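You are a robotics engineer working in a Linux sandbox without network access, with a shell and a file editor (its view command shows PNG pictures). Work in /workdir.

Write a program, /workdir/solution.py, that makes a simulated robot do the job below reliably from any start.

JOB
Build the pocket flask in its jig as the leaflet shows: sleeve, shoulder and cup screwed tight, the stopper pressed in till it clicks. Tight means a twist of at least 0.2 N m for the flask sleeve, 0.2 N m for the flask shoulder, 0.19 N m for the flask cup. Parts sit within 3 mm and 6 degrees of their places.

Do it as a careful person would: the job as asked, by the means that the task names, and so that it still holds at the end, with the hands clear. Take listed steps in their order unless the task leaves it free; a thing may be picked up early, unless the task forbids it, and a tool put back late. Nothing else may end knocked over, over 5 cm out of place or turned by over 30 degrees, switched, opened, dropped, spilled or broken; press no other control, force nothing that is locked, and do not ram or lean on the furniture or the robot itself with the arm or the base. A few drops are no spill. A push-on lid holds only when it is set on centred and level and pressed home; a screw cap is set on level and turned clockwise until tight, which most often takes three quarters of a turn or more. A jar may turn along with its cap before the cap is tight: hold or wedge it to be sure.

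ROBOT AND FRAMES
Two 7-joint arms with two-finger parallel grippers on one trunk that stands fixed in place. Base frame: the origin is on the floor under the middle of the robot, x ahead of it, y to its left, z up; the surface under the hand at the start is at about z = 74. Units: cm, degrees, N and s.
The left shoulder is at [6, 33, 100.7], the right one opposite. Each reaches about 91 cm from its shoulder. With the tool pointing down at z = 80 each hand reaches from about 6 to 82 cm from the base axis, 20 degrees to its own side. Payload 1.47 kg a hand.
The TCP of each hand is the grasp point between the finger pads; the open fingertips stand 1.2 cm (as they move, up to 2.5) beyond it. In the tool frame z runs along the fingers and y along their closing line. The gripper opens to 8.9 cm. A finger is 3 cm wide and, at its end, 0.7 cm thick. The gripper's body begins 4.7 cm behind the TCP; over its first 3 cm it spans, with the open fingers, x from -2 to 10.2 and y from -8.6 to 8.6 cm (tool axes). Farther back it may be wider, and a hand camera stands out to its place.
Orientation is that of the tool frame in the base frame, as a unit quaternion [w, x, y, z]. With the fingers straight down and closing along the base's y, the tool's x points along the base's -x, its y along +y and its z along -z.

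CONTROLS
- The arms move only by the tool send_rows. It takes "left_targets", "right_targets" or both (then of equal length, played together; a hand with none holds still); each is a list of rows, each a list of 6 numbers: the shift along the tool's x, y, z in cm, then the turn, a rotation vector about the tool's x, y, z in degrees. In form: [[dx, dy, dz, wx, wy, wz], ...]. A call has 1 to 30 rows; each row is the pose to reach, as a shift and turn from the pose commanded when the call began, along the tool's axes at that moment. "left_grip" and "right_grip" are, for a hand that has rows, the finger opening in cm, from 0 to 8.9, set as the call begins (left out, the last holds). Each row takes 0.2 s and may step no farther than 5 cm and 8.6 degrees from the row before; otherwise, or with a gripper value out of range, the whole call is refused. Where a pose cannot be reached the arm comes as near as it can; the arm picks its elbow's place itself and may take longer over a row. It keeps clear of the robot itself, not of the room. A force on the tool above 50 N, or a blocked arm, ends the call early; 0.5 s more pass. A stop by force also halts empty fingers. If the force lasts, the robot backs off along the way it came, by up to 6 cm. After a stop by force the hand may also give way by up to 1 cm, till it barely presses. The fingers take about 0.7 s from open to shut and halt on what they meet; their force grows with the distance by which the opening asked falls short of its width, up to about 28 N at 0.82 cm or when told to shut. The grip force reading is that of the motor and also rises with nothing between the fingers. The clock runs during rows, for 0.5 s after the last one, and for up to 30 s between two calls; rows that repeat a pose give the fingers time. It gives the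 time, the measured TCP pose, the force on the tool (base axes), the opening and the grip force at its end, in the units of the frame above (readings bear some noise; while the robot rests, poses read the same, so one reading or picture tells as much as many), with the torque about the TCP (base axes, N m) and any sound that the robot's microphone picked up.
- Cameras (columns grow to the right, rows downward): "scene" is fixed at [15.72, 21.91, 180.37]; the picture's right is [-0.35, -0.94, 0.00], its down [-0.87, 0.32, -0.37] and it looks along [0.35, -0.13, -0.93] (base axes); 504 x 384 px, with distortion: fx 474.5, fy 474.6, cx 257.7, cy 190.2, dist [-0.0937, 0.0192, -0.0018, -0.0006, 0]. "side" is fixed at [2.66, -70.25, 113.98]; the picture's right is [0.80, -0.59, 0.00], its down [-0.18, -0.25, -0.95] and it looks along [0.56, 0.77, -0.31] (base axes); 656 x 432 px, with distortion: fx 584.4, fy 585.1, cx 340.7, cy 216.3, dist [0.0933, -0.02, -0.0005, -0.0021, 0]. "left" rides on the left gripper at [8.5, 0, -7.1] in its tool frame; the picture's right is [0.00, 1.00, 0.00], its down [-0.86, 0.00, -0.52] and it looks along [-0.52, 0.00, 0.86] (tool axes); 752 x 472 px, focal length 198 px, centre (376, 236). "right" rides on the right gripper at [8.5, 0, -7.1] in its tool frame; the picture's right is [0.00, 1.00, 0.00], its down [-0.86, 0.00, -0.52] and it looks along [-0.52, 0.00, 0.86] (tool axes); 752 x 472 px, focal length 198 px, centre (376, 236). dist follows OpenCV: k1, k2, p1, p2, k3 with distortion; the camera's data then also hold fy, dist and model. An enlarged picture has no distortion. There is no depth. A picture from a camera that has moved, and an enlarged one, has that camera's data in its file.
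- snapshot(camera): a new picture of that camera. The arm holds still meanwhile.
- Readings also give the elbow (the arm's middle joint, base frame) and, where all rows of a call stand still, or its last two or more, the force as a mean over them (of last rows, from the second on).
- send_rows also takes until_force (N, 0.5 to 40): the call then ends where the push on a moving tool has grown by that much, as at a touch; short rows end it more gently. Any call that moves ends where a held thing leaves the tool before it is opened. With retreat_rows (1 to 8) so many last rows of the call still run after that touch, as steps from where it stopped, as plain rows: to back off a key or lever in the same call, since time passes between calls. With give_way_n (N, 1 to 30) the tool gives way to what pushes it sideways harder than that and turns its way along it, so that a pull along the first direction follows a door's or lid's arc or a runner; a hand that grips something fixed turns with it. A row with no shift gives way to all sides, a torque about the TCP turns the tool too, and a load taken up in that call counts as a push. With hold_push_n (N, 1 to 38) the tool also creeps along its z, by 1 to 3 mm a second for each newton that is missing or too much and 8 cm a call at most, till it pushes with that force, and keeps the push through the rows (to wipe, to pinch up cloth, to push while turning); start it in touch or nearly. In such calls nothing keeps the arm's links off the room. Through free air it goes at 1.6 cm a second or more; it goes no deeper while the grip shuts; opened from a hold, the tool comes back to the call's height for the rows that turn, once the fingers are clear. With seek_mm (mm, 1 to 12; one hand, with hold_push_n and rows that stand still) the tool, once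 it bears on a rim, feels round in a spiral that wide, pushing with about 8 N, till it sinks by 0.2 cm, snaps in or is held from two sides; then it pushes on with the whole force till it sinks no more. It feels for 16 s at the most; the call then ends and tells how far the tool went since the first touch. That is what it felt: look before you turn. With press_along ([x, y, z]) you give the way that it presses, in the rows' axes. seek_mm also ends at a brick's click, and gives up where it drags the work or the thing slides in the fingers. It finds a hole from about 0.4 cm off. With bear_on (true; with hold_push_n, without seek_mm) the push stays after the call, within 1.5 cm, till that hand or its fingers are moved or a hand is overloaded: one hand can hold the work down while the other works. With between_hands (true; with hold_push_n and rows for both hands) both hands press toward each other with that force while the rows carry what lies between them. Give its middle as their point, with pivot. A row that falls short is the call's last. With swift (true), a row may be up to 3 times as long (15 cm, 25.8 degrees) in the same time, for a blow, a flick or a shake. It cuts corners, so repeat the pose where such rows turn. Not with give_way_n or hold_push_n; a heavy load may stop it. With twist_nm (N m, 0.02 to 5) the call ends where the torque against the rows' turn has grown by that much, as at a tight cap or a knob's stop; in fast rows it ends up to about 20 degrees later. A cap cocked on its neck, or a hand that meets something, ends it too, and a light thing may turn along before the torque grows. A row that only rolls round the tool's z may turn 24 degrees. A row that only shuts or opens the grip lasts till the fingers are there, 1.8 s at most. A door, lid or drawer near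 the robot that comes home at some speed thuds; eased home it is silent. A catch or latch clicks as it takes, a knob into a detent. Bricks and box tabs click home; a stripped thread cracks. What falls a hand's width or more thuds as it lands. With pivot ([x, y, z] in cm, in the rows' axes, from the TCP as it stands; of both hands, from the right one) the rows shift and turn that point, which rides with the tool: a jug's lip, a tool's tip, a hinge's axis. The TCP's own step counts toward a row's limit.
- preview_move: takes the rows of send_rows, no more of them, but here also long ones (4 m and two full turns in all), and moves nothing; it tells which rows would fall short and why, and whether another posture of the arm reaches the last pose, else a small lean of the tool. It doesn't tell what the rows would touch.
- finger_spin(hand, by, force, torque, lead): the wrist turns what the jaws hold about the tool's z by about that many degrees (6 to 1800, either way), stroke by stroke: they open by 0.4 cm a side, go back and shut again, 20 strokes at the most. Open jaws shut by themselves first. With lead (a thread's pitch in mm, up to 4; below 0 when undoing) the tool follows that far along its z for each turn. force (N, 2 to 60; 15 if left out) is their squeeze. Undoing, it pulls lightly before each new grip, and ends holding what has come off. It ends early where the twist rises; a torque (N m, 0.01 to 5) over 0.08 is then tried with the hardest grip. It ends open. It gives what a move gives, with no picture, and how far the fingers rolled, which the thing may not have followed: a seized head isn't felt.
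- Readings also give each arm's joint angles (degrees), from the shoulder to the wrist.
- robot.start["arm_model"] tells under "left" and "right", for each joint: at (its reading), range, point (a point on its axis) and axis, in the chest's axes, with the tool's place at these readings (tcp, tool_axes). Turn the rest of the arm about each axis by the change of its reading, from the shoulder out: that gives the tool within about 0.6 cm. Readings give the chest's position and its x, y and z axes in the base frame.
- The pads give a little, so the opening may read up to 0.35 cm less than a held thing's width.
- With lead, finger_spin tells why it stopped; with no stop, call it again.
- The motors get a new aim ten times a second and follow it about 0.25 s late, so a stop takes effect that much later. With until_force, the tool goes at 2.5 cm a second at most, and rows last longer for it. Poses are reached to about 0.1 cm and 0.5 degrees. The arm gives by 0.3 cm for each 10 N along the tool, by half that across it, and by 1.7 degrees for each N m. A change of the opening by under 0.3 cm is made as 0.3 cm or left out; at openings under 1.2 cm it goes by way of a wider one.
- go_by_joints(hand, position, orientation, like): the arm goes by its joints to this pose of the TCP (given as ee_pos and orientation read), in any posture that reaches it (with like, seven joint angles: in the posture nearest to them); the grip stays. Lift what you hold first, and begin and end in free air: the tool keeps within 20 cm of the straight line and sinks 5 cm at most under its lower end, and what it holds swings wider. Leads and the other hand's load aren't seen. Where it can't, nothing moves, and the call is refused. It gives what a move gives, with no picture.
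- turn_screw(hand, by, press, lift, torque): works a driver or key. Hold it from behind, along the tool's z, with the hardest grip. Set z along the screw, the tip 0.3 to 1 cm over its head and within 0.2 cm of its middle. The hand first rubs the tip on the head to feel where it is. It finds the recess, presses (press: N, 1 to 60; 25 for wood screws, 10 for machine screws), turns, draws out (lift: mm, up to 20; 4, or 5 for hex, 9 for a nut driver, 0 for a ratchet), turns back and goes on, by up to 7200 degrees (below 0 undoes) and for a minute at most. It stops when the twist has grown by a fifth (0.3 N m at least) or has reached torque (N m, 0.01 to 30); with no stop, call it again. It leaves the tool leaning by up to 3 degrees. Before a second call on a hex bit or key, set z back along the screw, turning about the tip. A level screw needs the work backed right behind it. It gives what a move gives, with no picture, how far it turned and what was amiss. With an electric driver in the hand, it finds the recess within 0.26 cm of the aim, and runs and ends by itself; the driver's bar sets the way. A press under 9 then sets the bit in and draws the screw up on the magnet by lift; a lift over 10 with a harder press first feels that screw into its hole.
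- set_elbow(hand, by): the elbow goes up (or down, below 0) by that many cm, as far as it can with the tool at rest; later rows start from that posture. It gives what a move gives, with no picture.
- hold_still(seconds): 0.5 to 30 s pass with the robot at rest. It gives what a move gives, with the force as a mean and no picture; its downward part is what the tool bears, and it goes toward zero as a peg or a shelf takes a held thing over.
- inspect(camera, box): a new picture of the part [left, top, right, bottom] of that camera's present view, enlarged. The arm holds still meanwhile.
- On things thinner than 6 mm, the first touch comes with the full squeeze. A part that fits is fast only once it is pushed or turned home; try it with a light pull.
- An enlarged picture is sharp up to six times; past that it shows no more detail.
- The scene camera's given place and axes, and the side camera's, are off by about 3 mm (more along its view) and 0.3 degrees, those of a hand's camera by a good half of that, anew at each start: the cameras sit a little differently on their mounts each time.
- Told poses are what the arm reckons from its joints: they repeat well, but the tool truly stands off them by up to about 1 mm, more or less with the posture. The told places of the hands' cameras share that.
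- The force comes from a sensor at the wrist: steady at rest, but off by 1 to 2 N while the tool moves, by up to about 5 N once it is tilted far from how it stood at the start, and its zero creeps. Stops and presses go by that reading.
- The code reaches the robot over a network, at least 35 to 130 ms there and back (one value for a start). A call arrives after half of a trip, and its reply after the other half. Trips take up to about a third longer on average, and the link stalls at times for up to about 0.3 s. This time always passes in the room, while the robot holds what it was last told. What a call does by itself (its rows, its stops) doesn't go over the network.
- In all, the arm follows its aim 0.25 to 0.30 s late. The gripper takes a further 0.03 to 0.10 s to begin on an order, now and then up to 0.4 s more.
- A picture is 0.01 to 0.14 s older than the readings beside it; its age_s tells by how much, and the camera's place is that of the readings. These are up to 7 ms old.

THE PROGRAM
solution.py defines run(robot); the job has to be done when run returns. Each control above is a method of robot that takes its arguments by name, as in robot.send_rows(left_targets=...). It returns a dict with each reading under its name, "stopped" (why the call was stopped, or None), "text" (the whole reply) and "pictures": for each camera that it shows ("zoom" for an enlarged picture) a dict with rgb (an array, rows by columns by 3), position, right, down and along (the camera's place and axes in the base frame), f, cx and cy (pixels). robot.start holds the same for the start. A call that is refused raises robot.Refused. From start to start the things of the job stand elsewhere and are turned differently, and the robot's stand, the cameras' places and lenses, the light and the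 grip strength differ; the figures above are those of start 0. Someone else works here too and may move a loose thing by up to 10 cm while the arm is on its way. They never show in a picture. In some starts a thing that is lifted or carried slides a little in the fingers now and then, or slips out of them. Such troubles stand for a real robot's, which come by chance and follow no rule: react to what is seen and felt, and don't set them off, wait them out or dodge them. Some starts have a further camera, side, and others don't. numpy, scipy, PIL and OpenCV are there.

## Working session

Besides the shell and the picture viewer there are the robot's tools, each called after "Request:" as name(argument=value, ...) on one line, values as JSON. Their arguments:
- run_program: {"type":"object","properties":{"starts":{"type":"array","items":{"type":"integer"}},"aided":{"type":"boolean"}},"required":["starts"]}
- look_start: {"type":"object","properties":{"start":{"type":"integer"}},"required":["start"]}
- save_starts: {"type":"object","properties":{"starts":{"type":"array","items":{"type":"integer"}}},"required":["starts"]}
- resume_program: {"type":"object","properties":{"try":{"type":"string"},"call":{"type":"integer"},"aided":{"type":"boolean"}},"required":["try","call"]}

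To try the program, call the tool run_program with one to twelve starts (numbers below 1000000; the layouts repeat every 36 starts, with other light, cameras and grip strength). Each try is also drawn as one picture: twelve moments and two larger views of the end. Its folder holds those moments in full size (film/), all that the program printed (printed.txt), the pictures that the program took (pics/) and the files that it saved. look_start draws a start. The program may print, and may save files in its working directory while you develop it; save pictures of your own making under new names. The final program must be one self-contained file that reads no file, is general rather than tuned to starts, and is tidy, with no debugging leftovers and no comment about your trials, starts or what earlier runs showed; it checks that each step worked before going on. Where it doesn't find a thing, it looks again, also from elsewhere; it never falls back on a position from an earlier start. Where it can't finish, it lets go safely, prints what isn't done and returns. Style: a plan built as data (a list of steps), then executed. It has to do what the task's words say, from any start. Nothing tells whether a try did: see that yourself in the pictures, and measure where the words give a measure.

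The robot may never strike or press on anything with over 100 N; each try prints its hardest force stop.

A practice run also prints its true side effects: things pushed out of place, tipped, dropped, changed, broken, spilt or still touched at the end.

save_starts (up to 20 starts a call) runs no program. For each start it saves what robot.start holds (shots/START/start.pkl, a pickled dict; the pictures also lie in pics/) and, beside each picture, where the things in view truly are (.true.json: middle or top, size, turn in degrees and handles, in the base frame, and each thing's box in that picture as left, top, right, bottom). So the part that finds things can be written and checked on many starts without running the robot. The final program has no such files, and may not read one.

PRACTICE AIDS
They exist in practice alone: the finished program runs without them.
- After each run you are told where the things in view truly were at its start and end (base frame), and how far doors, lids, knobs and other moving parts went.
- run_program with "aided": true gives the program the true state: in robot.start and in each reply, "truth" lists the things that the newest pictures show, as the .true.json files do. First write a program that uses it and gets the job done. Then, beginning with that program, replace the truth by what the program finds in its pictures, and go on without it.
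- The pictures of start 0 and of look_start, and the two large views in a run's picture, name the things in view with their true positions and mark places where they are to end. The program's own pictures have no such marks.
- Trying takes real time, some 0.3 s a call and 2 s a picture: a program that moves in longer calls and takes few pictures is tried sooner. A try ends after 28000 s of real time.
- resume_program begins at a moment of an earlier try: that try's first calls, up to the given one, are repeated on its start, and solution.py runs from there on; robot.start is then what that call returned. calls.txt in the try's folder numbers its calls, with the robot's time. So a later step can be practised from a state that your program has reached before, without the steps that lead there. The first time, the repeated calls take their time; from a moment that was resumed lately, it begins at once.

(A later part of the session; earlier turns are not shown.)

```bash
cd /workdir; cat src/a_geom.py src/b_shapes.py
```

```text
"""Builds the pocket flask in its jig, in the leaflet's order. Units: cm, degrees, N, N m."""
from contextlib import suppress
from dataclasses import dataclass, field, replace
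from functools import cache, cached_property
from itertools import product

import cv2
import numpy as np
from scipy import ndimage
from scipy.optimize import least_squares
from scipy.spatial.transform import Rotation

X, Y, Z = np.eye(3)
BENCH = 74.0


class Trouble(Exception):
    """A step did not go as meant; it may be tried again."""


# ---------------------------------------------------------------- geometry

def turn(vector):
    """Rotation matrix of a rotation vector in degrees."""
    return cv2.Rodrigues(np.radians(np.array(vector, float)))[0]


def unit(v):
    return v / np.maximum(np.linalg.norm(v, axis=-1, keepdims=True), 1e-9)


def wrap(angle, period=360):
    return (angle + period / 2) % period - period / 2


def heading(v):
    return float(np.degrees(np.arctan2(v[1], v[0])))


def angle_between(a, b):
    return float(np.degrees(np.arccos(np.clip(unit(a) @ unit(b), -1, 1))))


def span(reach, step):
    """Even steps from -reach to reach, with zero among them."""
    return step * np.arange(-int(reach / step), int(reach / step) + 1)


def compass(count):
    """So many level directions, evenly spread."""
    angles = np.linspace(0, 2 * np.pi, count, endpoint=False)
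    return np.c_[np.cos(angles), np.sin(angles), np.zeros(count)]


@dataclass(frozen=True, eq=False)
class Pose:
    p: np.ndarray
    R: np.ndarray = field(default_factory=lambda: np.eye(3))

    def __call__(self, points):
        return np.asarray(points, float) @ self.R.T + self.p

    def __matmul__(self, other):
        return Pose(self(other.p), self.R @ other.R)

    @property
    def inverse(self):
        return Pose(-self.p @ self.R, self.R.T)

    @property
    def axis(self):
        return self.R[:, 2]

    def shifted(self, by):
        return Pose(self.p + by, self.R)

    def turned(self, vector, about):
        rotation = turn(vector)
        return Pose(about + rotation @ (self.p - about), rotation @ self.R)


def lies(pose):
    return abs(pose.axis[2]) < 0.7


def upright(pose):
    """The axes of a part that stands upright and faces the same way."""
    return turn(heading(pose.R[:, 0]) * Z)


@dataclass(frozen=True, eq=False)
class Stance:
    """A tool pose: fingers down, turned by yaw, then swung toward the camera's side by tilt."""
    p: np.ndarray
    yaw: float
    tilt: float = 0.0

    @cached_property
    def pose(self):
        return Pose(self.p, turn(self.yaw * Z) @ np.diag([-1.0, 1.0, -1.0]) @ turn(self.tilt * Y))

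    def shifted(self, by):
        return Stance(self.p + by, self.yaw, self.tilt)

    def at_height(self, z):
        return self.shifted((z - self.p[2]) * Z)


# ---------------------------------------------------------------- the things on the bench

@dataclass(eq=False)
class Shape:
    """A turned body. Its frame has the origin in the middle of its underside and z up."""
    name: str
    colour: tuple
    section: list           # closed half section as (radius, height) corners
    rims: list              # the corners that show as edges in a picture
    walls: list = ()        # pairs of corners whose surface shows as an outline
    lines: list = ()        # straight edges, as pairs of points
    bends: list = ()        # corners that show only where they are part of the outline
    under: list = ()        # more rims, which show when it has fallen over
    lying: float = 90       # its tilt when it lies on its side

    @cached_property
    def radius(self):
        return max(r for r, _ in self.section)

    @cached_property
    def height(self):
        return max(z for _, z in self.section)

    @property
    def long(self):
        return self.height > 3 * self.radius

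    @property
    def flat(self):
        return self.height < 0.6 * self.radius

    @cached_property
    def all_round(self):
        """The shape with the edges that show from any side."""
        def apart(corners, others):
            return [a for a in corners if all(np.hypot(a[0] - b[0], a[1] - b[1]) > 0.11 for b in others)]

        walls = [(a, b) for a, b in zip(self.section, self.section[1:]) if b[1] - a[1] > 0.3]
        rims = [*self.under, *apart(self.rims, self.under)]
        bends = apart([end for wall in walls for end in wall], rims)
        return replace(self, rims=rims, walls=walls, bends=bends) if self.under else self

    @cached_property
    def _filled(self):
        grid = np.zeros((int(self.height * 50) + 5, int(self.radius * 50) + 3), np.uint8)
        cv2.fillPoly(grid, [np.int32(np.round(np.array(self.section) * 50 + [0, 2]))], 1)
        return cv2.erode(grid, np.ones((3, 3), np.uint8)) > 0

    def middle(self, pose):
        return pose([0, 0, self.height / 2])

    def spot(self, pose):
        """The point of the bench under its middle."""
        return np.r_[self.middle(pose)[:2], BENCH]

    def flipped(self, pose):
        """The pose turned end for end."""
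        return pose @ Pose(self.height * Z, turn(180 * Y))

    def top(self, pose):
        """The height of its highest point."""
        up = min(abs(pose.axis[2]), 1)
        return self.middle(pose)[2] + up * self.height / 2 + np.sqrt(1 - up ** 2) * self.radius

    def distance(self, points):
        """How far points in its frame are from the cylinder round it; below 0 inside."""
        out = np.hypot(points[..., 0], points[..., 1]) - self.radius
        up = np.abs(points[..., 2] - self.height / 2) - self.height / 2
        return np.hypot(np.maximum(out, 0), np.maximum(up, 0)) + np.minimum(np.maximum(out, up), 0)

    def hides(self, points, eye):
        """Which of the points this body hides from the eye, both given in its frame."""
        along = np.arange(0.12, np.hypot(2 * self.radius, self.height), 0.05)
        ray = points[:, None] + along[:, None] * unit(eye - points)[:, None]
        rows, columns = self._filled.shape
        row = np.clip(np.round(ray[..., 2] * 50).astype(int) + 2, 0, rows - 1)
        column = np.minimum(np.round(np.hypot(ray[..., 0], ray[..., 1]) * 50).astype(int), columns - 1)
        return self._filled[row, column].any(1)

    def edges(self, eye, gap=0.15):
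        """Points and directions of the edges that show from the eye, in the body's frame."""
        points, ways, lines = [], [], list(self.lines)
        for r, z in [*self.rims, *self.bends]:
            outward = compass(max(32, int(2 * np.pi * r / gap)))
            circle = r * outward + z * Z
            kept = ~self.hides(circle, 2 * circle - eye) if (r, z) in self.bends else slice(None)
            points.append(circle[kept])
            ways.append(np.cross(Z, outward[kept]))
        for (r0, z0), (r1, z1) in self.walls:
            cosine = (r0 + (eye[2] - z0) * (r1 - r0) / (z1 - z0)) / max(np.hypot(*eye[:2]), 1e-6)
            if abs(cosine) < 0.95:
                for a in np.arctan2(eye[1], eye[0]) + np.arccos(cosine) * np.array([-1, 1]):
                    lines.append([(r * np.cos(a), r * np.sin(a), z) for r, z in ((r0, z0), (r1, z1))])
        for a, b in np.array(lines, float):
            count = max(2, int(np.linalg.norm(b - a) / gap))
            points.append(a + np.linspace(0.1, 0.9, count)[:, None] * (b - a))
            ways.append(np.tile(unit(b - a), (count, 1)))
        points, ways = np.concatenate(points), np.concatenate(ways)
        shown = ~self.hides(points, eye)
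        return points[shown], ways[shown]

    def skin(self, eye):
        """Points of the surface that face the eye, in the body's frame."""
        corners, points = np.array(self.section), []
        for a, b in zip(corners, np.roll(corners, -1, axis=0)):
            (dr, dz), count = unit(b - a), int(np.linalg.norm(b - a) + 0.87)
            for r, z in a + np.outer((np.arange(count) + 0.5) / count, b - a):
                outward = compass(int(6 * r) + 4)
                points.append((r * outward + z * Z)[(dz * outward - dr * Z) @ unit(eye) > 0.6])
        points = np.concatenate(points)
        return points[~self.hides(points, eye)]


def resting(shape, spot, toward=0.0, tilt=0.0):
    """The pose of a shape that touches the floor with its middle over a spot, tilted toward this heading."""
    axes = turn(toward * Z) @ turn(tilt * Y)
    lowest = min(z * axes[2, 2] - r * abs(axes[2, 0]) for r, z in shape.section)
    return Pose(spot - lowest * Z - axes[:, 2] * [1, 1, 0] * shape.height / 2, axes)


def hexagon(radius, z):
    corners = radius * compass(6) + z * Z
    return list(zip(corners, np.roll(corners, 1, axis=0)))


BLACK, WHITE, TEAL = (26, 29, 30), (175, 181, 188), (50, 106, 122)

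JIG = Shape(
    "jig", WHITE,
    section=[(0, 0), (3.99, 0), (3.99, 2.0), (2.97, 2.0), (2.97, 1.2), (0, 1.2)],
    rims=[(3.99, 2.0)], lines=hexagon(2.955, 2.0))
STAND = Shape(
    "round stand", WHITE,
    section=[(0, 0), (3.03, 0), (3.03, 2.8), (2.45, 2.8), (2.45, 0.8), (0, 0.8)],
    rims=[(3.03, 2.8), (2.45, 2.8)])
BOSS = Shape("boss for the carrying ring", WHITE, section=[(0, 0), (2.25, 0), (2.25, 2.8), (0, 2.8)], rims=[(2.25, 2.8)])
PEG = Shape("peg", WHITE, section=[(0, 0), (0.75, 0), (0.75, 1.6), (0, 1.6)], rims=[(0.75, 1.6)])
FIXTURES = [JIG, STAND, BOSS, PEG]

FOOT = Shape(
    "flask foot", BLACK,
    section=[(0, 0), (2.48, 0), (2.48, 0.9), (2.88, 0.9), (2.88, 2.2), (2.62, 2.2), (2.62, 3.1), (2.55, 3.2),
             (2.41, 3.2), (2.32, 2.95), (2.32, 1.63), (0.76, 1.63), (0.76, 2.4), (0.55, 2.7), (0, 2.7)],
    rims=[(2.88, 2.2), (2.55, 3.2), (2.41, 3.2), (2.32, 1.63), (0.55, 2.7)], under=[(2.88, 0.9)])
FOOT_HEXAGON = Shape("foot's hexagon", BLACK, FOOT.section, rims=[], lines=hexagon(2.86, 0.1))
SPRING = Shape(
    "foot spring", (95, 108, 110),
    section=[(0.84, 0), (0.98, 0), (0.98, 1.6), (0.84, 1.6)],
    rims=[(0.85, 1.53), (0.95, 1.53), (0.95, 0.2)], walls=[((0.95, 0), (0.95, 1.6))])
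COILS = replace(SPRING, rims=[(0.95, z) for z in np.linspace(0.03, 1.57, 12)])
CUSHION = Shape(
    "liner cushion", (78, 37, 35),
    section=[(0, 0), (2.26, 0), (2.26, 0.6), (2.59, 0.6), (2.59, 2.2), (2.39, 2.2), (2.33, 0.8), (0, 0.8)],
    rims=[(2.585, 2.2), (2.39, 2.2), (2.59, 0.6)], walls=[((2.59, 0.6), (2.59, 2.2))], under=[(2.26, 0)])
LINER = Shape(
    "glass liner", (143, 144, 148),
    section=[(0, 0), (1.9, 0), (2.26, 0.7), (2.26, 9.77), (1.48, 10.8), (1.48, 12.36), (1.33, 12.5), (1.27, 12.5),
             (1.12, 12.36), (1.12, 9), (0, 9)],
    rims=[(1.48, 12.36), (1.12, 12.36)], bends=[(2.26, 9.77), (2.26, 0.7), (1.9, 0)],
    walls=[((2.26, 0.7), (2.26, 9.77)), ((2.26, 9.77), (1.48, 10.8)), ((1.48, 10.8), (1.48, 12.36))])
SPACER = Shape(
    "spacer ring", (166, 166, 156),
    section=[(2.27, 0), (2.62, 0), (2.62, 0.85), (2.445, 1.2), (1.8, 1.2), (1.8, 0.75)],
    rims=[(2.445, 1.2), (1.8, 1.2), (2.62, 0.85), (2.62, 0)], under=[(2.27, 0)])
SLEEVE = Shape(
    "flask sleeve", TEAL,
    section=[(2.8, 0), (2.92, 0), (2.92, 13.3), (2.885, 13.4), (2.67, 13.4), (2.67, 0.3)],
    rims=[(2.885, 13.4), (2.67, 13.4), (2.92, 0.05), (2.8, 0)], walls=[((2.92, 0), (2.92, 13.3))])
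SLEEVE_END = Shape("sleeve's end", TEAL, SLEEVE.section, rims=[(2.9, 13.38)], walls=[((2.92, 9), (2.92, 13.3))])
SLEEVE_THREAD = Shape("thread in the sleeve's top", TEAL, SLEEVE.section, rims=[(2.62, 12.8)])
SEAL = Shape(
    "neck seal", WHITE,
    section=[(1.55, 0), (1.85, 0), (1.85, 0.8), (1.75, 0.9), (1.08, 0.9), (1.08, 0.6), (1.55, 0.6)],
    rims=[(1.85, 0.8), (1.75, 0.9), (1.08, 0.9), (1.85, 0.05)], under=[(1.8, 0), (1.53, 0.1), (1.08, 0.62)])
SHOULDER = Shape(
    "flask shoulder", BLACK,
    section=[(2.34, 0), (2.6, 0), (2.6, 0.8), (2.88, 0.8), (2.88, 1.55), (2.69, 1.83), (2.37, 1.83), (2.37, 3.3),
             (2.28, 3.4), (1.94, 3.4), (1.94, 3.9), (1.83, 4.0), (1.34, 4.0), (1.23, 3.9), (1.23, 1.8), (2.3, 1.7)],
    rims=[(2.88, 1.55), (2.69, 1.83), (2.28, 3.4), (1.94, 3.9), (1.83, 4.0), (1.34, 4.0), (1.23, 3.9)],
    under=[(2.34, 0), (2.56, 0), (2.88, 0.8), (1.23, 1.8)], lying=108)
RING = Shape(
    "carrying ring", (180, 157, 79),
    section=[(2.4, 0), (2.87, 0), (2.87, 0.6), (2.4, 0.6)],
    rims=[(2.87, 0.6), (2.4, 0.6)],
    lines=[((2.9, y, 0.3), (4.2, y, 0.3)) for y in (-1.07, -0.66, 0.66, 1.07)]
    + [((x, -0.5, 0.3), (x, 0.5, 0.3)) for x in (4.52, 4.9)])
STOPPER = Shape(
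    "flask stopper", (165, 60, 57),
    section=[(0, 0), (1.11, 0), (1.22, 0.14), (1.22, 1.2), (1.6, 1.2), (1.6, 2.48), (1.47, 2.6), (0, 2.6)],
    rims=[(1.6, 2.48), (1.47, 2.6), (1.6, 1.2)], walls=[((1.6, 1.2), (1.6, 2.48))],
    under=[(1.11, 0), (1.22, 0.14), (1.22, 1.2)])
BEAKER = Shape(
    "inner beaker", WHITE,
    section=[(2.02, 0), (2.21, 0), (2.21, 2.35), (2.11, 2.6), (0, 2.6), (0, 2.38), (1.82, 2.38), (2.02, 2.18)],
    rims=[(2.11, 2.6), (2.21, 0.1)], walls=[((2.21, 0), (2.21, 2.35))], under=[(2.24, 0), (2.03, 0.05), (2.02, 2.18)])
CUP = Shape(
    "flask cup", TEAL,
    section=[(2.42, 0), (2.73, 0), (2.73, 3.65), (2.615, 4.0), (0, 4.0), (0, 3.78), (2.22, 3.78), (2.42, 3.58)],
    rims=[(2.615, 4.0), (2.73, 0.15)], walls=[((2.73, 0), (2.73, 3.65))], under=[(2.74, 0.05), (2.42, 0.06), (2.42, 3.58)])
PARTS = [FOOT, SPRING, CUSHION, LINER, SPACER, SLEEVE, SEAL, SHOULDER, RING, STOPPER, BEAKER, CUP]
```

```bash
cd /workdir; cat src/c_fit.py src/d_bench.py
```

```text
# ---------------------------------------------------------------- measuring in a picture

CAMERA_AT = np.array([8.5, 0.0, -7.1])
CAMERA_AXES = np.array([[0, 1, 0], [-0.8562, 0, -0.5166], [-0.5166, 0, 0.8562]])
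FOCAL, MIDDLE = 198.3, np.array([376.0, 236.0])


def tip_reach(opening):
    """How far the fingertips stand beyond the TCP."""
    return float(np.interp(opening, [2, 3, 4, 5, 6, 7, 8, 8.9], [2.54, 2.52, 2.44, 2.32, 2.15, 1.93, 1.63, 1.26]))


def hand_boxes(opening):
    """The gripper as boxes (low corner, high corner) in the tool frame, without the camera."""
    y, tip = opening / 2, tip_reach(opening)
    finger = [((-1.5, y, tip - 4.2), (1.5, y + 0.7, tip)),
              ((-0.7, y, tip - 4.2), (0.7, y + 1.45, tip - 1.0)),
              ((-1.5, y, -4.7), (1.5, y + 2.2, tip - 3.9)),
              ((-0.8, y, tip - 6.5), (0.8, y + 3.6, tip - 5.0)),
              ((-0.8, y, -9.0), (0.8, 5.7 + opening / 2.9, tip - 6.2))]
    other = [((a[0], -b[1], a[2]), (b[0], -a[1], b[2])) for a, b in finger]
    body = [((-2.1, -5.1, -7.7), (2.1, 5.1, -4.7)), ((-2.9, -5.1, -11.0), (2.9, 5.1, -7.7)),
            ((-5.8, -1.8, -11.7), (0, 1.8, -7.9))]
    return np.array(finger + other + body, float)


def sample(image, uv, outside=0):
    uv = np.asarray(uv, np.float32)
    return cv2.remap(image, uv[..., 0], uv[..., 1], cv2.INTER_LINEAR, borderValue=outside)


class Picture:
    """A picture from a hand's camera, with the pose of that hand."""

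    def __init__(self, shot, tcp, opening, mount=CAMERA_AT):
        axes = np.array([shot["right"], shot["down"], shot["along"]], float)
        self.axes = Rotation.from_matrix(axes).as_matrix()
        self.tool = Pose(np.array(tcp, float), self.axes.T @ CAMERA_AXES)
        self.eye = self.tool(mount)
        self.rgb, self.f, self.middle = shot["rgb"], shot["f"], np.array([shot["cx"], shot["cy"]])
        self.opening = opening
        self._slopes = {}

    def project(self, points):
        local = (points - self.eye) @ self.axes.T
        return self.middle + self.f * local[..., :2] / np.maximum(local[..., 2:], 0.1)

    def shows(self, points):
        """Which points lie within the frame and not behind the hand."""
        uv = self.project(points)
        inside = ((uv > 4) & (uv < np.array(self.rgb.shape[1::-1]) - 5)).all(-1)
        ray = self.tool.inverse(points) - CAMERA_AT
        ray = np.where(np.abs(ray) < 1e-6, 1e-6, ray)
        for low, high in hand_boxes(self.opening):
            a, b = (low - 0.1 - CAMERA_AT) / ray, (high + 0.1 - CAMERA_AT) / ray
            inside &= np.minimum(a, b).max(-1) > np.minimum(np.maximum(a, b).min(-1), 1)
        return inside

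    def slopes(self, blur):
        """Colour gradients along columns and rows, on a scale that favours neither dark nor light."""
        if blur not in self._slopes:
            level = np.log(cv2.GaussianBlur(self.rgb.astype(np.float32), (0, 0), blur) + 25)
            self._slopes[blur] = [cv2.Sobel(level, cv2.CV_32F, dx, 1 - dx, scale=blur / 8) for dx in (1, 0)]
        return self._slopes[blur]

    def edge_strength(self, uv, normals, blur):
        """The gradient across edges with these normals, less what runs along them."""
        gx, gy = (sample(g, uv) for g in self.slopes(blur))
        nx, ny = normals[..., :1], normals[..., 1:]
        across, along = np.linalg.norm(gx * nx + gy * ny, axis=-1), np.linalg.norm(gx * ny - gy * nx, axis=-1)
        return np.maximum(across - 1.5 * along, 0)

    def outline(self, shape, pose, others=(), gap=0.15):
        """The shape's edge points that show (in its frame), with their normals in the picture."""
        points, ways = shape.edges(pose.inverse(self.eye), gap)
        shown = self.shows(pose(points))
        for other, place in others:
            shown &= ~other.hides(place.inverse(pose(points)), place.inverse(self.eye))
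        points, ways = points[shown], ways[shown]
        along = unit(self.project(pose(points + 0.01 * ways)) - self.project(pose(points)))
        return points, along[:, ::-1] * [1, -1]


@dataclass
class Fit:
    pose: Pose
    match: float            # share of the expected edges that were found in their place
    expected: int = 0       # how many points of edges that were


def search(picture, shape, pose, shifts, turns=((0, 0, 0),), step=0.1, others=()):
    """The best of these shifts and turns (about the shape's middle) of a pose, and its score."""
    middle = shape.middle(pose)
    blur = max(1.0, round(step * picture.f / np.linalg.norm(middle - picture.eye)) / 2)
    best, best_score = pose, 0.0
    for vector in turns:
        turned = pose.turned(vector, middle)
        points, normals = picture.outline(shape, turned, others, gap=0.3)
        if len(points) < 12:
            continue
        strength = picture.edge_strength(picture.project(turned(points) + shifts[:, None]), normals, blur)
        scores = (strength / (strength + 0.04)).mean(1)
        if scores.max() > best_score:
            best, best_score = turned.shifted(shifts[scores.argmax()]), float(scores.max())
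    return best, best_score


def best_of(picture, shape, poses, *more, **options):
    """The same search from several poses."""
    return max((search(picture, shape, pose, *more, **options) for pose in poses), key=lambda found: found[1])


def refine(pictures, shape, pose, slides, pivots=(), others=(), reach=0.14):
    """Draws a pose onto the edges. Slides and pivots are the ways it may move, each as long as its doubt."""
    slides, pivots = np.reshape(slides, (-1, 3)), np.reshape(pivots, (-1, 3))
    if not shape.lines:
        pivots = pivots - np.outer(pivots @ unit(pose.axis), unit(pose.axis))    # a turn about its axis does not show
    middle = shape.middle(pose)

    def moved(x):
        return pose.turned(x[len(slides):] @ pivots, middle).shifted(x[:len(slides)] @ slides)

    def misses(x):
        at = moved(x)
        return np.concatenate([((picture.project(at(points)) - uv) * normals).sum(1) * scale
                               for picture, points, uv, normals, scale in found])

    x = np.zeros(len(slides) + len(pivots))
    for width in (reach, 0.09, 0.06, 0.05):
        found, expected = [], 0
        for picture in pictures:
            points, normals = picture.outline(shape, moved(x), others)
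            if len(points) < 12:
                continue
            scale = np.linalg.norm(middle - picture.eye) / picture.f
            offsets = span(max(width / scale, 2.0) + 0.5, 0.5)
            uv = picture.project(moved(x)(points))
            strength = picture.edge_strength(uv[:, None] + offsets[:, None] * normals[:, None], normals[:, None], 1.0)
            before, here, after = strength[:, :-2], strength[:, 1:-1], strength[:, 2:]
            peaks = (here >= before) & (here > after) & (here > 0.008)
            rank = peaks * here / (here + 0.02) / (1 + (offsets[1:-1] * scale / width * 1.5) ** 2)
            rows = np.flatnonzero(peaks.any(1))
            k = rank[rows].argmax(1)
            a, b, c = before[rows, k], here[rows, k], after[rows, k]
            offset = offsets[k + 1] + 0.25 * (a - c) / (a - 2 * b + c)
            found.append((picture, points[rows], uv[rows] + offset[:, None] * normals[rows], normals[rows], scale))
            expected += len(points)
        if sum(len(entry[1]) for entry in found) < 12:
            return Fit(pose, 0.0)
        noise = width / 4
        x = least_squares(lambda x: np.r_[misses(x) / noise, x], x, loss="cauchy").x
    return Fit(moved(x), float((np.abs(misses(x)) < 0.03).sum() / expected), expected)


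def find_askew(picture, shape, pose, others=()):
    """Fits a shape that is near a pose, but may lean or stand higher or lower."""
    leans = np.concatenate([lean * compass(count) for lean, count in ((0, 1), (8, 8), (16, 8), (24, 12), (34, 16), (44, 16))])
    guess, _ = search(picture, shape, pose, grid((X, 1.5, 0.15), (Y, 1.5, 0.15), (Z, 0.8, 0.2)), leans, 0.17, others)
    return refine([picture], shape, guess, [X, Y, Z], [5 * X, 5 * Y, 3 * Z], others)


def find_lying(picture, shape, pose, either_way, others=()):
    """Fits a long shape that lies near a pose, perhaps with one end propped up."""
    side = unit(np.cross(pose.axis, Z))
    level = resting(shape, shape.spot(pose), heading(pose.axis), 90)
    starts = [way.turned(pitch * side, shape.middle(level)).shifted(np.radians(abs(pitch)) * shape.height / 2 * Z)
              for way in [level, shape.flipped(level)][:1 + either_way] for pitch in (0, 5, -5)]
    guess, _ = best_of(picture, shape, starts, grid((level.axis, 3, 0.2), (side, 1.4, 0.14)), grid((Z, 12, 3)), 0.2, others)
    guess, _ = search(picture, shape, guess, grid((level.axis, 0.3, 0.1), (side, 0.2, 0.05)), grid((Z, 2, 1)), 0.1, others)
    return refine([picture], shape, guess, [X, Y, 0.03 * Z], [3 * Z, 0.3 * side], others)


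def find_fallen(picture, shape, spot, others=()):
    """Fits a short shape that rests near a spot in any way: upright, leaning, on its side or on its head."""
    def roughly(model, tilt, step):
        headings = np.linspace(0, 360, 1 + round(23 * np.sin(np.radians(tilt))), endpoint=False)
        starts = [resting(shape, spot, toward, tilt) for toward in headings]
        return best_of(picture, model, starts, grid((X, 2.2, 0.2), (Y, 2.2, 0.2)), step=step, others=others)[0]

    def closely(pose):
        nearer = unit(picture.eye - spot)
        guess, _ = search(picture, shape.all_round, pose, grid((X, 0.3, 0.1), (Y, 0.3, 0.1), (nearer, 0.5, 0.5)) + 0.3 * nearer,
                          grid((pose.R[:, 0], 5, 5), (pose.R[:, 1], 5, 5)), others=others)
        return refine([picture], shape.all_round, guess, [X, Y, Z], [5 * X, 5 * Y, 5 * Z], others)

    def merit(fit):
        return fit.expected * (fit.match - 0.4)

    if shape is SPRING:     # its bright coils fit any outline, so only their run is judged
        fits = [Fit(*search(picture, COILS, roughly(COILS, tilt, 0.02), grid((X, 0.3, 0.05), (Y, 0.3, 0.05)),
                            grid((Z, 9, 3)), 0.02, others)) for tilt in (0, 90)]
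        return max((Fit(fit.pose, fit.match * (1.35 if lies(fit.pose) else 1.14)) for fit in fits), key=lambda fit: fit.match)
    fit = max((closely(roughly(shape.all_round, tilt, 0.2)) for tilt in (0, 14, 28, 45, 70, 90, 108, 135, 152, 166, 180)), key=merit)
    fit = max(fit, closely(shape.flipped(fit.pose)), key=merit)
    tilt = angle_between(fit.pose.axis, Z)
    for even in (0, shape.lying, 180):
        pose = resting(shape, shape.spot(fit.pose), heading(fit.pose.axis), even)
        if abs(tilt - even) < 4 and shape.middle(fit.pose)[2] < shape.middle(pose)[2] + 0.45:   # it rests on the bench
            guess, _ = search(picture, shape.all_round, pose, grid((X, 0.5, 0.05), (Y, 0.5, 0.05)), others=others)
            fit = replace(fit, pose=refine([picture], shape.all_round, guess, [X, Y], [3 * Z], others).pose)
    return Fit(fit.pose, fit.match * (fit.expected > 100))


def grid(*ways):
    """All sums of steps along the given (direction, reach, step)."""
    return np.array([sum(steps) for steps in product(*[np.outer(span(r, s), way) for way, r, s in ways])])


# ---------------------------------------------------------------- room for the hand

LEAFLET_SLOPE, LEAFLET_HEIGHT = np.radians(58), 27.0
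PLATE = 0.8                 # the thickness of the plates under the jig and the stands
CELL = 0.2                  # the bench is mapped in cells of this size, as far as the arms reach
CELLS = np.stack(np.meshgrid(np.arange(22, 98, CELL), np.arange(-62, 74, CELL), BENCH, indexing="ij"), -1)[:, :, 0]


def box_points(low, high, gap):
    """Points along the twelve edges of a box."""
    points = []
    for corner in product(*zip(low, high)):
        for k in np.flatnonzero(corner == low):
            count = int((high[k] - low[k]) / gap) + 2
            points.append(corner + np.outer(np.linspace(0, high[k] - low[k], count), np.eye(3)[k]))
    return np.concatenate(points)


@cache
def hand_balls(opening):
    """The hand, its camera and the wrist as rows of x, y, z and radius in the tool frame."""
    boxes = list(hand_boxes(opening)) + [np.array([(6.9, -1.3, -9.5), (10.2, 1.3, -6.4)])]
    edges = np.concatenate([box_points(low, high, 0.8 if high[2] > 0 else 3.0) for low, high in boxes])
    edges = np.unique(edges.round(2), axis=0)
    round_ones = [(6.5, 0, -9.8, 0.9), (4.5, 0, -11.3, 0.9), (0, 0, -15, 5), (0, 0, -20, 5.5), (0, 0, -24.7, 7.5)]
    return np.r_[np.c_[edges, np.zeros(len(edges))], round_ones]


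def load_balls(shape, grasp):
    """A held part, in the same form."""
    heights = np.linspace(0, shape.height, int(shape.height / 3) + 2)
    points = grasp([shape.radius * outward + z * Z for outward in compass(12) for z in heights])
    return np.c_[points, np.zeros(len(points))]


@dataclass
class Bench:
    """What is known to stand where."""
    things: dict = field(default_factory=dict)      # shape: pose
    wall: float = np.inf    # y of the wall on the left
    rack: float = -np.inf   # y at which the tall things on the right begin
    leaflet: float = np.inf     # x of the leaflet's foot
    flat: np.ndarray = None     # over CELLS: how far it is to the plates and to the bench's edge
    shunned: tuple = ()     # stances from which taking a part went wrong

    @property
    def middle(self):
        return self.things[JIG].p[1] if JIG in self.things else 0.0

    @property
    def stack(self):
        """The jig and what stands on it."""
        return [shape for shape in self.things if self.on_jig(shape)]

    @property
    def top(self):
        return max(shape.top(self.things[shape]) for shape in self.stack)

    def on_jig(self, shape):
        return shape in self.things and np.linalg.norm((self.things[shape].p - self.things[JIG].p)[:2]) < 2.5

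    def having(self, things):
        """The bench as it would be with these things at these poses."""
        return replace(self, things={**self.things, **things})

    def without(self, part):
        return replace(self, things={shape: pose for shape, pose in self.things.items() if shape is not part})

    def stands(self, part):
        return part in self.things and self.things[part].axis[2] > 0.7

    def near(self, point, without):
        """The parts that could hide what is at this point."""
        return [(shape, pose) for shape, pose in self.things.items() if shape in PARTS and shape is not without
                and shape.distance(pose.inverse(point)) < 8]

    def within(self, arm, point):
        """Whether a point lies on this arm's side of the bench, so that the other arm is out of its way."""
        return arm.sign * (point[1] - self.middle) > -9

    def from_plates(self, points):
        return sample(self.flat, (points[..., 1::-1] - CELLS[0, 0, 1::-1]) / CELL) if self.flat is not None else np.inf

    def room(self, poses, balls, skip=(), doubt=0.0):
        """For each tool pose, the least distance of the balls from all things but those to skip.

        With doubt, the loose things count as if they might have been moved that far."""
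        points = np.array([pose(balls[:, :3]) for pose in poses])
        x, y, z = points[..., 0], points[..., 1], points[..., 2] - BENCH
        behind, radii = balls[:, 2] < -3, balls[:, 3]     # only the fingers may touch the bench
        gaps = [self.wall - 1.5 - y, np.maximum(y - self.rack, z - 21),
                np.maximum((self.leaflet - x) * np.sin(LEAFLET_SLOPE) + z * np.cos(LEAFLET_SLOPE), z - LEAFLET_HEIGHT),
                np.where(behind, 2 * (z - np.minimum(radii, 4.5) - 0.3) + radii, np.inf),
                np.maximum(self.from_plates(points), np.where(behind, 2 * (z - 2 * PLATE), 6 * (z - PLATE)))]
        for shape, pose in self.things.items():
            if shape not in skip:
                gap = shape.distance(pose.inverse(points))
                if doubt and shape in PARTS and not self.on_jig(shape):
                    gap = np.maximum(gap - doubt, points[..., 2] - shape.top(pose))
                gaps.append(gap)
        return (np.min(gaps, axis=0) - radii).min(1)
```

```bash
cd /workdir; cat src/e_survey.py src/f_arm.py
```

```text
# ---------------------------------------------------------------- finding the things on the bench

LAYER = 0.4                 # the room over the bench is mapped in layers this far apart
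ON_BOSS = 1.95              # how high the carrying ring lies on its boss
BORDER = 40                 # cells added round a layer, so that it can be shifted
MAT_BLUE_TO_RED = 1.45


def shows_mat(rgb):
    """Which pixels show the green mat."""
    red, green, blue = cv2.split(cv2.GaussianBlur(rgb.astype(np.float32), (0, 0), 1))
    return green - np.maximum(red, blue) > 0.1 * (green + 15)


def balanced(rgb):
    """The picture without the cast of the light, which the mat tells."""
    mat = rgb[shows_mat(rgb)] + 1.0
    cast = np.median(mat[:, 2] / mat[:, 0]) / MAT_BLUE_TO_RED if len(mat) else 1.0
    return (rgb * cast ** np.array([0.5, 0, -0.5])).astype(np.float32)


def likeness(rgb, colour):
    """How well each pixel agrees with a colour, from 0 to 1; its tint counts more than its brightness."""
    tint = np.log(np.array(colour, np.float32) + 12)
    off = np.log(rgb + 12) - tint
    brighter = off.mean(-1)
    return np.exp(-off.var(-1) / (0.07 + 0.2 * tint.std()) ** 2 - (brighter / 0.9) ** 2)


def edge_field(picture):
    """Edges as vectors along the bench, with their angle doubled so that both sides of an edge agree."""
    field = sum(slope * complex(*axis[:2]) for slope, axis in zip(picture.slopes(0.8), picture.axes))
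    field = (field ** 2).sum(-1)
    field /= np.abs(field) + 0.05 ** 2
    return np.dstack([field.real, field.imag]).astype(np.float32)


class Overview:
    """Pictures from above, laid over each other at each height: only what truly lies at that height agrees."""

    def __init__(self, pictures):
        self.pictures, self.colours = pictures, [balanced(picture.rgb) for picture in pictures]
        rows, columns = np.indices(pictures[0].rgb.shape[:2])
        rays = unit(np.dstack([columns - MIDDLE[0], rows - MIDDLE[1], np.full(rows.shape, FOCAL)]))
        free = pictures[0].shows(pictures[0].eye + 40 * rays @ pictures[0].axes)
        self.weight = (ndimage.binary_erosion(free, iterations=4) * rays[..., 2] ** 3).astype(np.float32)
        self._seen, self._layers = {}, {}

    def flattened(self, images, height):
        """One image for each picture, each as it lies on the cells at this height over the bench."""
        corners = np.float32([(0, 0), (99, 0), (99, 99), (0, 99)])
        for picture, image in zip(self.pictures, images):
            uv = picture.project(CELLS[0, 0] + np.c_[corners[:, ::-1] * CELL, [height] * 4])
            yield cv2.warpPerspective(image, cv2.getPerspectiveTransform(np.float32(uv), corners), CELLS.shape[1::-1])

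    def layer(self, colour, k):
        """How well the k-th layer agrees with a colour, or with None its edges."""
        if colour not in self._seen:
            self._seen[colour] = [np.atleast_3d(likeness(rgb, colour) if colour else edge_field(picture))
                                  * self.weight[..., None] for picture, rgb in zip(self.pictures, self.colours)]
        if (colour, k) not in self._layers:
            weight = sum(self.flattened([self.weight] * len(self.pictures), k * LAYER)) + 0.1
            layer = np.atleast_3d(sum(self.flattened(self._seen[colour], k * LAYER))) / weight[..., None]
            self._layers[colour, k] = np.pad(layer, [(BORDER, BORDER)] * 2 + [(0, 0)]).transpose(2, 0, 1).copy()
        return self._layers[colour, k]

    def agreement(self, colour, points, factors):
        """For each cell, the mean over the points if they are placed there."""
        rows, columns = CELLS.shape[:2]
        total = np.zeros((rows, columns), np.float32)
        for (i, j, k), factor in zip(np.round(points / [CELL, CELL, LAYER]).astype(int) + [BORDER, BORDER, 0], factors):
            for plane, share in zip(self.layer(colour, k), factor):
                total += np.float32(share) * plane[i:i + rows, j:j + columns]
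        return total / max(len(points), 1)

    def score(self, shape, pose):
        """For each cell, how well the pictures show the shape there; the pose is counted from the cell."""
        eye = pose.inverse(500 * Z)
        lowest = shape.top(pose) - 1 if shape.long and not lies(pose) else -1   # steep walls mirror the mat
        points, ways = shape.edges(eye, gap=0.4)
        points, ways, skin = pose(points), ways @ pose.R.T, pose(shape.skin(eye))
        level, skin = (np.abs(ways[:, 2]) < 0.7) & (points[:, 2] > lowest), skin[skin[:, 2] > lowest]
        doubled = 2 * np.arctan2(ways[level, 1], ways[level, 0])
        edges = self.agreement(None, points[level], -np.c_[np.cos(doubled), np.sin(doubled)])
        return np.maximum(edges, 0) * self.agreement(shape.colour, skin, np.ones((len(skin), 1)))

    @cached_property
    def covered(self):
        """The cells at which no picture shows the bare green mat."""
        mats = [shows_mat(rgb) * np.sign(self.weight) for rgb in self.colours]
        return ~patches(np.max(list(self.flattened(mats, 0)), axis=0) > 0.5, 1)


def patches(mask, size):
    """What is left of a mask over the cells where a square of this size fits in."""
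    return cv2.morphologyEx(mask.astype(np.uint8), cv2.MORPH_OPEN, np.ones([int(size / CELL) | 1] * 2, np.uint8)) > 0


def distance_to(mask):
    return (CELL * ndimage.distance_transform_edt(~mask)).astype(np.float32)


def footprint(shape, pose):
    """For each cell, its distance from the shape as seen from above."""
    return shape.distance(pose.inverse(CELLS + (shape.middle(pose)[2] - BENCH) * Z))


def resting_poses(shape, any_way):
    """The ways in which a shape may rest, counted from the point under its middle; the odd ones only with any_way."""
    ways = [(yaw, 0) for yaw in range(0, {RING: 360, JIG: 60}.get(shape, 1), 10)]
    if any_way and shape.under:
        ways += [(0, 180)]
    if shape.long or (any_way and shape is not RING):
        ways += [(yaw, shape.lying) for yaw in range(0, 180 if shape is SLEEVE else 360, 5 if shape.long else 15)]
    return [resting(shape, np.zeros(3), *way) for way in ways]


class Candidates:
    """For each cell, the pose in which a shape is best seen there, and its score."""

    def __init__(self, overview, shape, plates, any_way):
        self.shape, self.poses = shape, []
        self.scores, self.choice = np.zeros(plates.shape, np.float32), np.zeros(plates.shape, int)
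        for pose in resting_poses(shape, any_way):
            if shape in FIXTURES:
                places = [(0, plates)]
            elif pose.axis[2] > 0.7:
                places = [(0, ~plates), (ON_BOSS if shape is RING else PLATE, 0.7 * plates)]
            else:
                places = [(0, ~plates * (1 if shape.long else 0.7))]
            for height, chance in places:
                self.poses.append(pose.shifted(height * Z))
                scores = overview.score(shape if pose.axis[2] > 0.7 else shape.all_round, self.poses[-1]) * chance
                self.choice[scores > self.scores] = len(self.poses) - 1
                self.scores = np.maximum(self.scores, scores)

    def best(self):
        cell = np.unravel_index(self.scores.argmax(), self.scores.shape)
        return self.poses[self.choice[cell]].shifted(CELLS[cell])

    def rule_out(self, shape, pose):
        """No two things stand in one place, but for the ring on its boss."""
        if {shape, self.shape} != {RING, BOSS}:
            self.scores[footprint(shape, pose) < self.shape.radius / 2] = 0


def read_bench(pictures, known, wanted=None, doubted=()):
    """Finds the things that are not known, the wanted one however it lies, and the bounds of the bench.

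    Doubted are pairs of a shape and a place at which a closer look did not find it."""
    overview, things = Overview(pictures), dict(known)
    x, y, covered = CELLS[..., 0], CELLS[..., 1], overview.covered
    solid = patches(covered, 6.4)
    plates = ndimage.binary_fill_holes(~solid) & solid
    beyond = solid & ~plates    # what is not mat and reaches out of the map
    if JIG not in things:
        jig = Candidates(overview, JIG, plates, False)
        if jig.scores.max() < 0.15:
            raise Trouble("the jig does not show")
        things[JIG] = jig.best()
    ahead, left = (CELLS - things[JIG].p).transpose(2, 0, 1)[:2]
    bench = Bench(things, wall=y[patches(~covered, 4)].max(initial=things[JIG].p[1]),
                  rack=y[beyond & (left < -35) & (np.abs(ahead) < 18)].max(initial=-np.inf),
                  leaflet=x[beyond & (ahead > 12) & (np.abs(left) < 25)].min(initial=np.inf))
    searches = [Candidates(overview, shape, plates, shape is wanted) for shape in FIXTURES + PARTS if shape not in things]
    for candidates in searches:
        candidates.scores *= (distance_to(beyond) > 1.5) & (x < bench.leaflet + 10)
        for shape, pose in things.items():
            candidates.rule_out(shape, pose)
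        for shape, place in doubted:
            if shape is candidates.shape:
                candidates.scores[np.linalg.norm((CELLS - place)[..., :2], axis=-1) < 2 + shape.height / 2] *= 0.6
    while searches:
        surest = max(searches, key=lambda candidates: candidates.scores.max())
        searches.remove(surest)
        if surest.scores.max() < (0.02 if surest.shape is wanted else 0.08):
            continue
        things[surest.shape] = surest.best()
        for candidates in searches:
            candidates.rule_out(surest.shape, things[surest.shape])
    for shape, pose in things.items():
        if shape in PARTS:
            covered = covered & (footprint(shape, pose) > 0.8)
    bench.flat = distance_to(solid | patches(covered, 1.4))
    return bench
# ---------------------------------------------------------------- the arms

UPPER_ARM, FOREARM, WRIST_OFFSET, TOOL_LENGTH = 29.77, 35.12, 7.6, 24.7
STRETCH = 64.3              # the wrist's farthest distance from the shoulder
ELBOW_UP = [0, -15, 0, 120, 0, 75, -90]     # a posture of the joints that is far from all their stops


class Chain:
    """An arm's joints, to foresee where its elbow goes."""

    def __init__(self, model, chest):
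        self.at, self.range = np.array(model["at"]), np.array(model["range"])
        self.points, self.axes = np.array(model["point"]) + chest, unit(np.array(model["axis"]))
        self.tool = Pose(np.array(model["tcp"]) + chest, Rotation.from_matrix(np.transpose(model["tool_axes"])).as_matrix())

    def forward(self, joints):
        """The tool's pose, the joints' places and the Jacobian, in which a radian counts as 20 cm."""
        link, points, axes = Pose(np.zeros(3)), [], []
        for point, axis, angle in zip(self.points, self.axes, joints - self.at):
            points.append(link(point))
            axes.append(link.R @ axis)
            link = link @ Pose(np.zeros(3)).turned(axis * angle, point)
        tool, points, axes = link @ self.tool, np.array(points), np.array(axes)
        return tool, points, np.c_[np.cross(axes, tool.p - points), 20 * axes].T

    def track(self, joints, pose):
        """The joints after they have followed the tool to a pose nearby with the least motion."""
        for _ in range(20):
            tool, _, jacobian = self.forward(joints)
            miss = np.r_[pose.p - tool.p, 20 * cv2.Rodrigues(pose.R @ tool.R.T)[0].ravel()]
            if np.linalg.norm(miss) < 0.02:
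                break
            step = np.degrees(jacobian.T @ np.linalg.solve(jacobian @ jacobian.T + np.eye(6), miss))
            joints = joints + step / max(1, np.abs(step).max() / 6)
        return joints

    def swings(self, joints):
        """Other postures for the same tool pose, with the elbow swung to either side."""
        tool, _, jacobian = self.forward(joints)
        for sign in (1, -1):
            swung, way = joints, sign * np.linalg.svd(jacobian)[2][-1]
            for _ in range(7):
                swung = self.track(swung + 14 * way, tool)
                free = np.linalg.svd(self.forward(swung)[2])[2][-1]
                way = free * np.sign(free @ way)
                yield swung


class Arm:
    def __init__(self, robot, side):
        self.robot, self.side = robot, side
        self.sign = 1 if side == "left" else -1
        self.chain = Chain(robot.start["arm_model"][side], robot.start["chest position"])
        self.shoulder = self.chain.points[0]
        self.outermost = abs(self.shoulder[1]) + 2 if side == "left" else np.inf    # for elbow and wrist
        self.mount, self.axis = CAMERA_AT, None     # the camera in the tool frame; the jig as this arm finds it
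        self.reading, self.heard = robot.start, ""
        self.aim = self.pose        # the pose last commanded, from which rows are counted

    def read(self, name):
        return self.reading[f"{self.side}_{name}"]

    @property
    def pose(self):
        w, x, y, z = self.read("orientation")
        return Pose(np.array(self.read("ee_pos")), Rotation.from_quat([x, y, z, w]).as_matrix())

    @property
    def opening(self):
        return self.read("gripper_width")

    @property
    def force(self):
        return np.array(self.reading.get(self.side + "_mean force", self.read("force")))

    @property
    def stance(self):
        """The commanded pose, with its yaw counted as the last joint stands."""
        yaw = heading(self.aim.R[:, 1]) - 90
        tilt = np.degrees(np.arctan2(self.aim.R[2, 0], -self.aim.R[2, 2]))
        middle = heading(self.aim.p - self.shoulder) + 180 + self.sign * self.read("joint angles")[6]
        return Stance(self.aim.p, middle + wrap(yaw - middle), tilt)

    def unwound(self, stance):
        """The same stance with the yaw that the last joint reaches without passing its stop."""
        middle = heading(stance.p - self.shoulder) + 180
        return Stance(stance.p, middle + wrap(stance.yaw - middle), stance.tilt)

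    def posture(self, pose):
        """With the elbow up: the wrist as seen from the shoulder, and the way of the forearm."""
        knuckle = forearm = pose.p - TOOL_LENGTH * pose.axis - self.shoulder
        for _ in range(3):
            wrist = knuckle - WRIST_OFFSET * unit(forearm - (forearm @ pose.axis) * pose.axis)
            length, way = np.linalg.norm(wrist), unit(wrist)
            cosine = (FOREARM ** 2 + length ** 2 - UPPER_ARM ** 2) / (2 * FOREARM * length)
            bend = np.arccos(np.clip(cosine, -1, 1)) + np.radians(12.4)
            forearm = way * np.cos(bend) - unit(Z - way[2] * way) * np.sin(bend)
        return wrist, forearm

    def strain(self, stance):
        """How near the arm comes to a limit of its joints: 0 at ease, 1 or more where it cannot stand so."""
        wrist, forearm = self.posture(stance.pose)
        local = stance.pose.R.T @ forearm
        level_twist = wrap(stance.yaw - heading(stance.p - self.shoulder) - 180)
        twist = level_twist + wrap(heading(local) - level_twist)
        length = np.linalg.norm(wrist)
        return max(0, 1 + (length - STRETCH) / 2.5, 1 + (23 - length) / 5,
                   1 + (max(abs(twist), abs(level_twist)) - 160) / 30, 1 + (abs(twist - level_twist) - 75) / 30,
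                   1 + (20 - angle_between(local, Z)) / 15,
                   1 + (self.sign * (wrist + self.shoulder)[1] - self.outermost - 1.5) / 4)

    def drawn_in(self, stance, limit):
        """The stance, brought toward the shoulder if the wrist would be farther away than the limit."""
        wrist, _ = self.posture(stance.pose)
        excess = np.hypot(*wrist[:2]) - np.sqrt(max(limit ** 2 - wrist[2] ** 2, 0))
        return stance.shifted(-max(excess, 0) * unit(wrist * [1, 1, 0]))

    def ask(self, control, **arguments):
        try:
            reply = getattr(self.robot, control)(**arguments)
        except self.robot.Refused as refusal:
            raise Trouble(str(refusal)) from None
        self.heard += str(reply.get("heard") or "")
        return reply

    def call(self, control, **arguments):
        """Runs a control that leaves the tool at rest."""
        self.reading = self.ask(control, hand=self.side, **arguments)
        self.aim = self.pose

    def take_posture(self, joints, pose=None):
        """Sets the arm to the posture nearest to these joint angles, with the tool at this pose or where it is."""
        pose = pose or self.pose
        x, y, z, w = Rotation.from_matrix(pose.R).as_quat().tolist()
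        with suppress(Trouble):
            self.call("go_by_joints", position=pose.p.tolist(), orientation=[w, x, y, z], like=joints)

    def send(self, poses, grip=None, **options):
        """Plays poses as rows; returns why the call was stopped, if it was."""
        steps = [self.aim.inverse @ pose for pose in poses]
        options[self.side + "_targets"] = [
            np.r_[step.p, Rotation.from_matrix(step.R).as_rotvec(degrees=True)].tolist() for step in steps]
        if grip is not None:
            options[self.side + "_grip"] = float(np.clip(grip, 0, 8.9))
        self.reading = self.ask("send_rows", **options)
        stopped = self.reading["stopped"]
        self.aim, now = poses[-1], self.pose
        astray = stopped or "hold_push_n" in options or np.linalg.norm(now.p - self.aim.p) > 0.3
        trust = 1.0 if astray else 0.25 if np.linalg.norm(self.force) < 3 else 0.0
        twist = Rotation.from_matrix(now.R @ self.aim.R.T).as_rotvec(degrees=True)
        self.aim = Pose(self.aim.p + trust * (now.p - self.aim.p), turn(trust * twist) @ self.aim.R)
        return stopped

    def line(self, *stops, step=3.6, start=None):
        """Stances in even steps through the stops, from the start or from where the tool stands."""
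        stances = [start or self.stance]
        for stop in stops:
            last = np.r_[stances[-1].p, stances[-1].yaw, stances[-1].tilt]
            way = np.r_[stop.p, stop.yaw, stop.tilt] - last
            count = int(np.ceil(max(np.linalg.norm(way[:3]) / step, np.linalg.norm(way[3:]) / 7.5)))
            stances += [Stance(s[:3], *s[3:]) for s in last + np.outer(np.arange(1, count + 1), way) / max(count, 1)]
        return stances[1:] or stances

    def unease(self, joints, poses):
        """Along a way from this posture: 1 or more with the elbow far out, a joint near its stop or two joints in line."""
        worst = []
        for pose in poses:
            joints = self.chain.track(joints, pose)
            elbow, wrist = self.chain.forward(joints)[1][3:5] - self.shoulder
            aside = abs(unit(np.cross(wrist, Z)) @ elbow)
            margin = np.minimum(joints - self.chain.range[:, 0], self.chain.range[:, 1] - joints).min()
            outward = self.sign * (elbow + self.shoulder)[1] - self.outermost
            worst.append(max(aside / 12, 1 + outward / 3, 1 + (8 - margin) / 30, 1 + (12 - abs(joints[5])) / 20,
                             1 + (35 - np.hypot(joints[1], abs(joints[2]) - 90)) / 30))
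        return np.array(worst)

    def ease_elbow(self, poses):
        """Swings the elbow if the way ahead calls for it; tells how many of the poses are then safe to play."""
        joints = np.array(self.read("joint angles"))
        unease = self.unease(joints, poses)
        if unease.max() > 1:
            ways = [(self.unease(swung, [self.aim] + poses), swung) for swung in self.chain.swings(joints)]
            eased, swung = min(ways, key=lambda way: np.maximum(way[0], 0.7).mean() + 3 * max(way[0][:6].max(), 1))
            if np.maximum(eased, 1).mean() < np.maximum(unease, 1).mean() - 0.002 or eased.max() < 1:
                self.take_posture(swung.tolist())
                unease = self.unease(np.array(self.read("joint angles")), poses)
        return max(3, int(np.argmax(np.r_[unease > max(1, unease[0]), True])))

    def follow(self, stances, grip=None, ease=False, **options):
        """Goes through the stances and comes to rest."""
        poses = [stance.pose for stance in stances]
        while poses:
            count = self.ease_elbow(poses[:28]) if ease else 28
            now, poses = poses[:count], poses[count:]
            stopped = self.send(now + now[-1:] * 2, grip, **options)
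            if stopped:
                raise Trouble(stopped)

    def move(self, *stops, step=3.6):
        """Goes straight through stances nearby, turning the short way round."""
        yaw = self.stance.yaw
        self.follow(self.line(*(replace(stop, yaw=yaw + wrap(stop.yaw - yaw)) for stop in stops), step=step))

    def feel(self, goal, force=3.0, step=0.25):
        """Goes slowly to the goal, allowing for how the tool stands off its aim; tells whether it touched."""
        way = goal - self.pose.p
        count = int(np.clip(np.ceil(np.linalg.norm(way) / step), 1, 28))
        poses = [self.aim.shifted(way * (k + 1) / count) for k in range(count)]
        return bool(self.send(poses + poses[-1:] * 2, until_force=force))

    def bear(self, force, rows, **options):
        """Presses straight down and then rests where that has brought the tool."""
        if not self.send([self.aim] * rows, hold_push_n=force, press_along=(self.aim.R.T @ -Z).tolist(), **options):
            self.take_posture(self.read("joint angles"))

    def grip(self, opening):
        self.send([self.aim] * 4, opening)

    def look(self, point=None, radius=None):
        """A picture from the hand's camera: all it sees, or enlarged round a ball at this point."""
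        if point is None:
            shot = self.ask("snapshot", camera=self.side)["pictures"][self.side]
        else:
            local = CAMERA_AXES @ (self.pose.inverse(point) - CAMERA_AT)
            stretch = np.linalg.norm(local) / local[2]
            half = np.clip(FOCAL * radius * stretch / local[2], 40, 235) * MIDDLE / MIDDLE[1]
            middle = np.clip(MIDDLE + FOCAL * local[:2] / local[2], half, 2 * MIDDLE - half)
            box = [int(v) for v in np.r_[middle - half, middle + half]]
            shot = self.ask("inspect", camera=self.side, box=box)["pictures"]["zoom"]
        return Picture(shot, self.pose.p, self.opening, self.mount)
```

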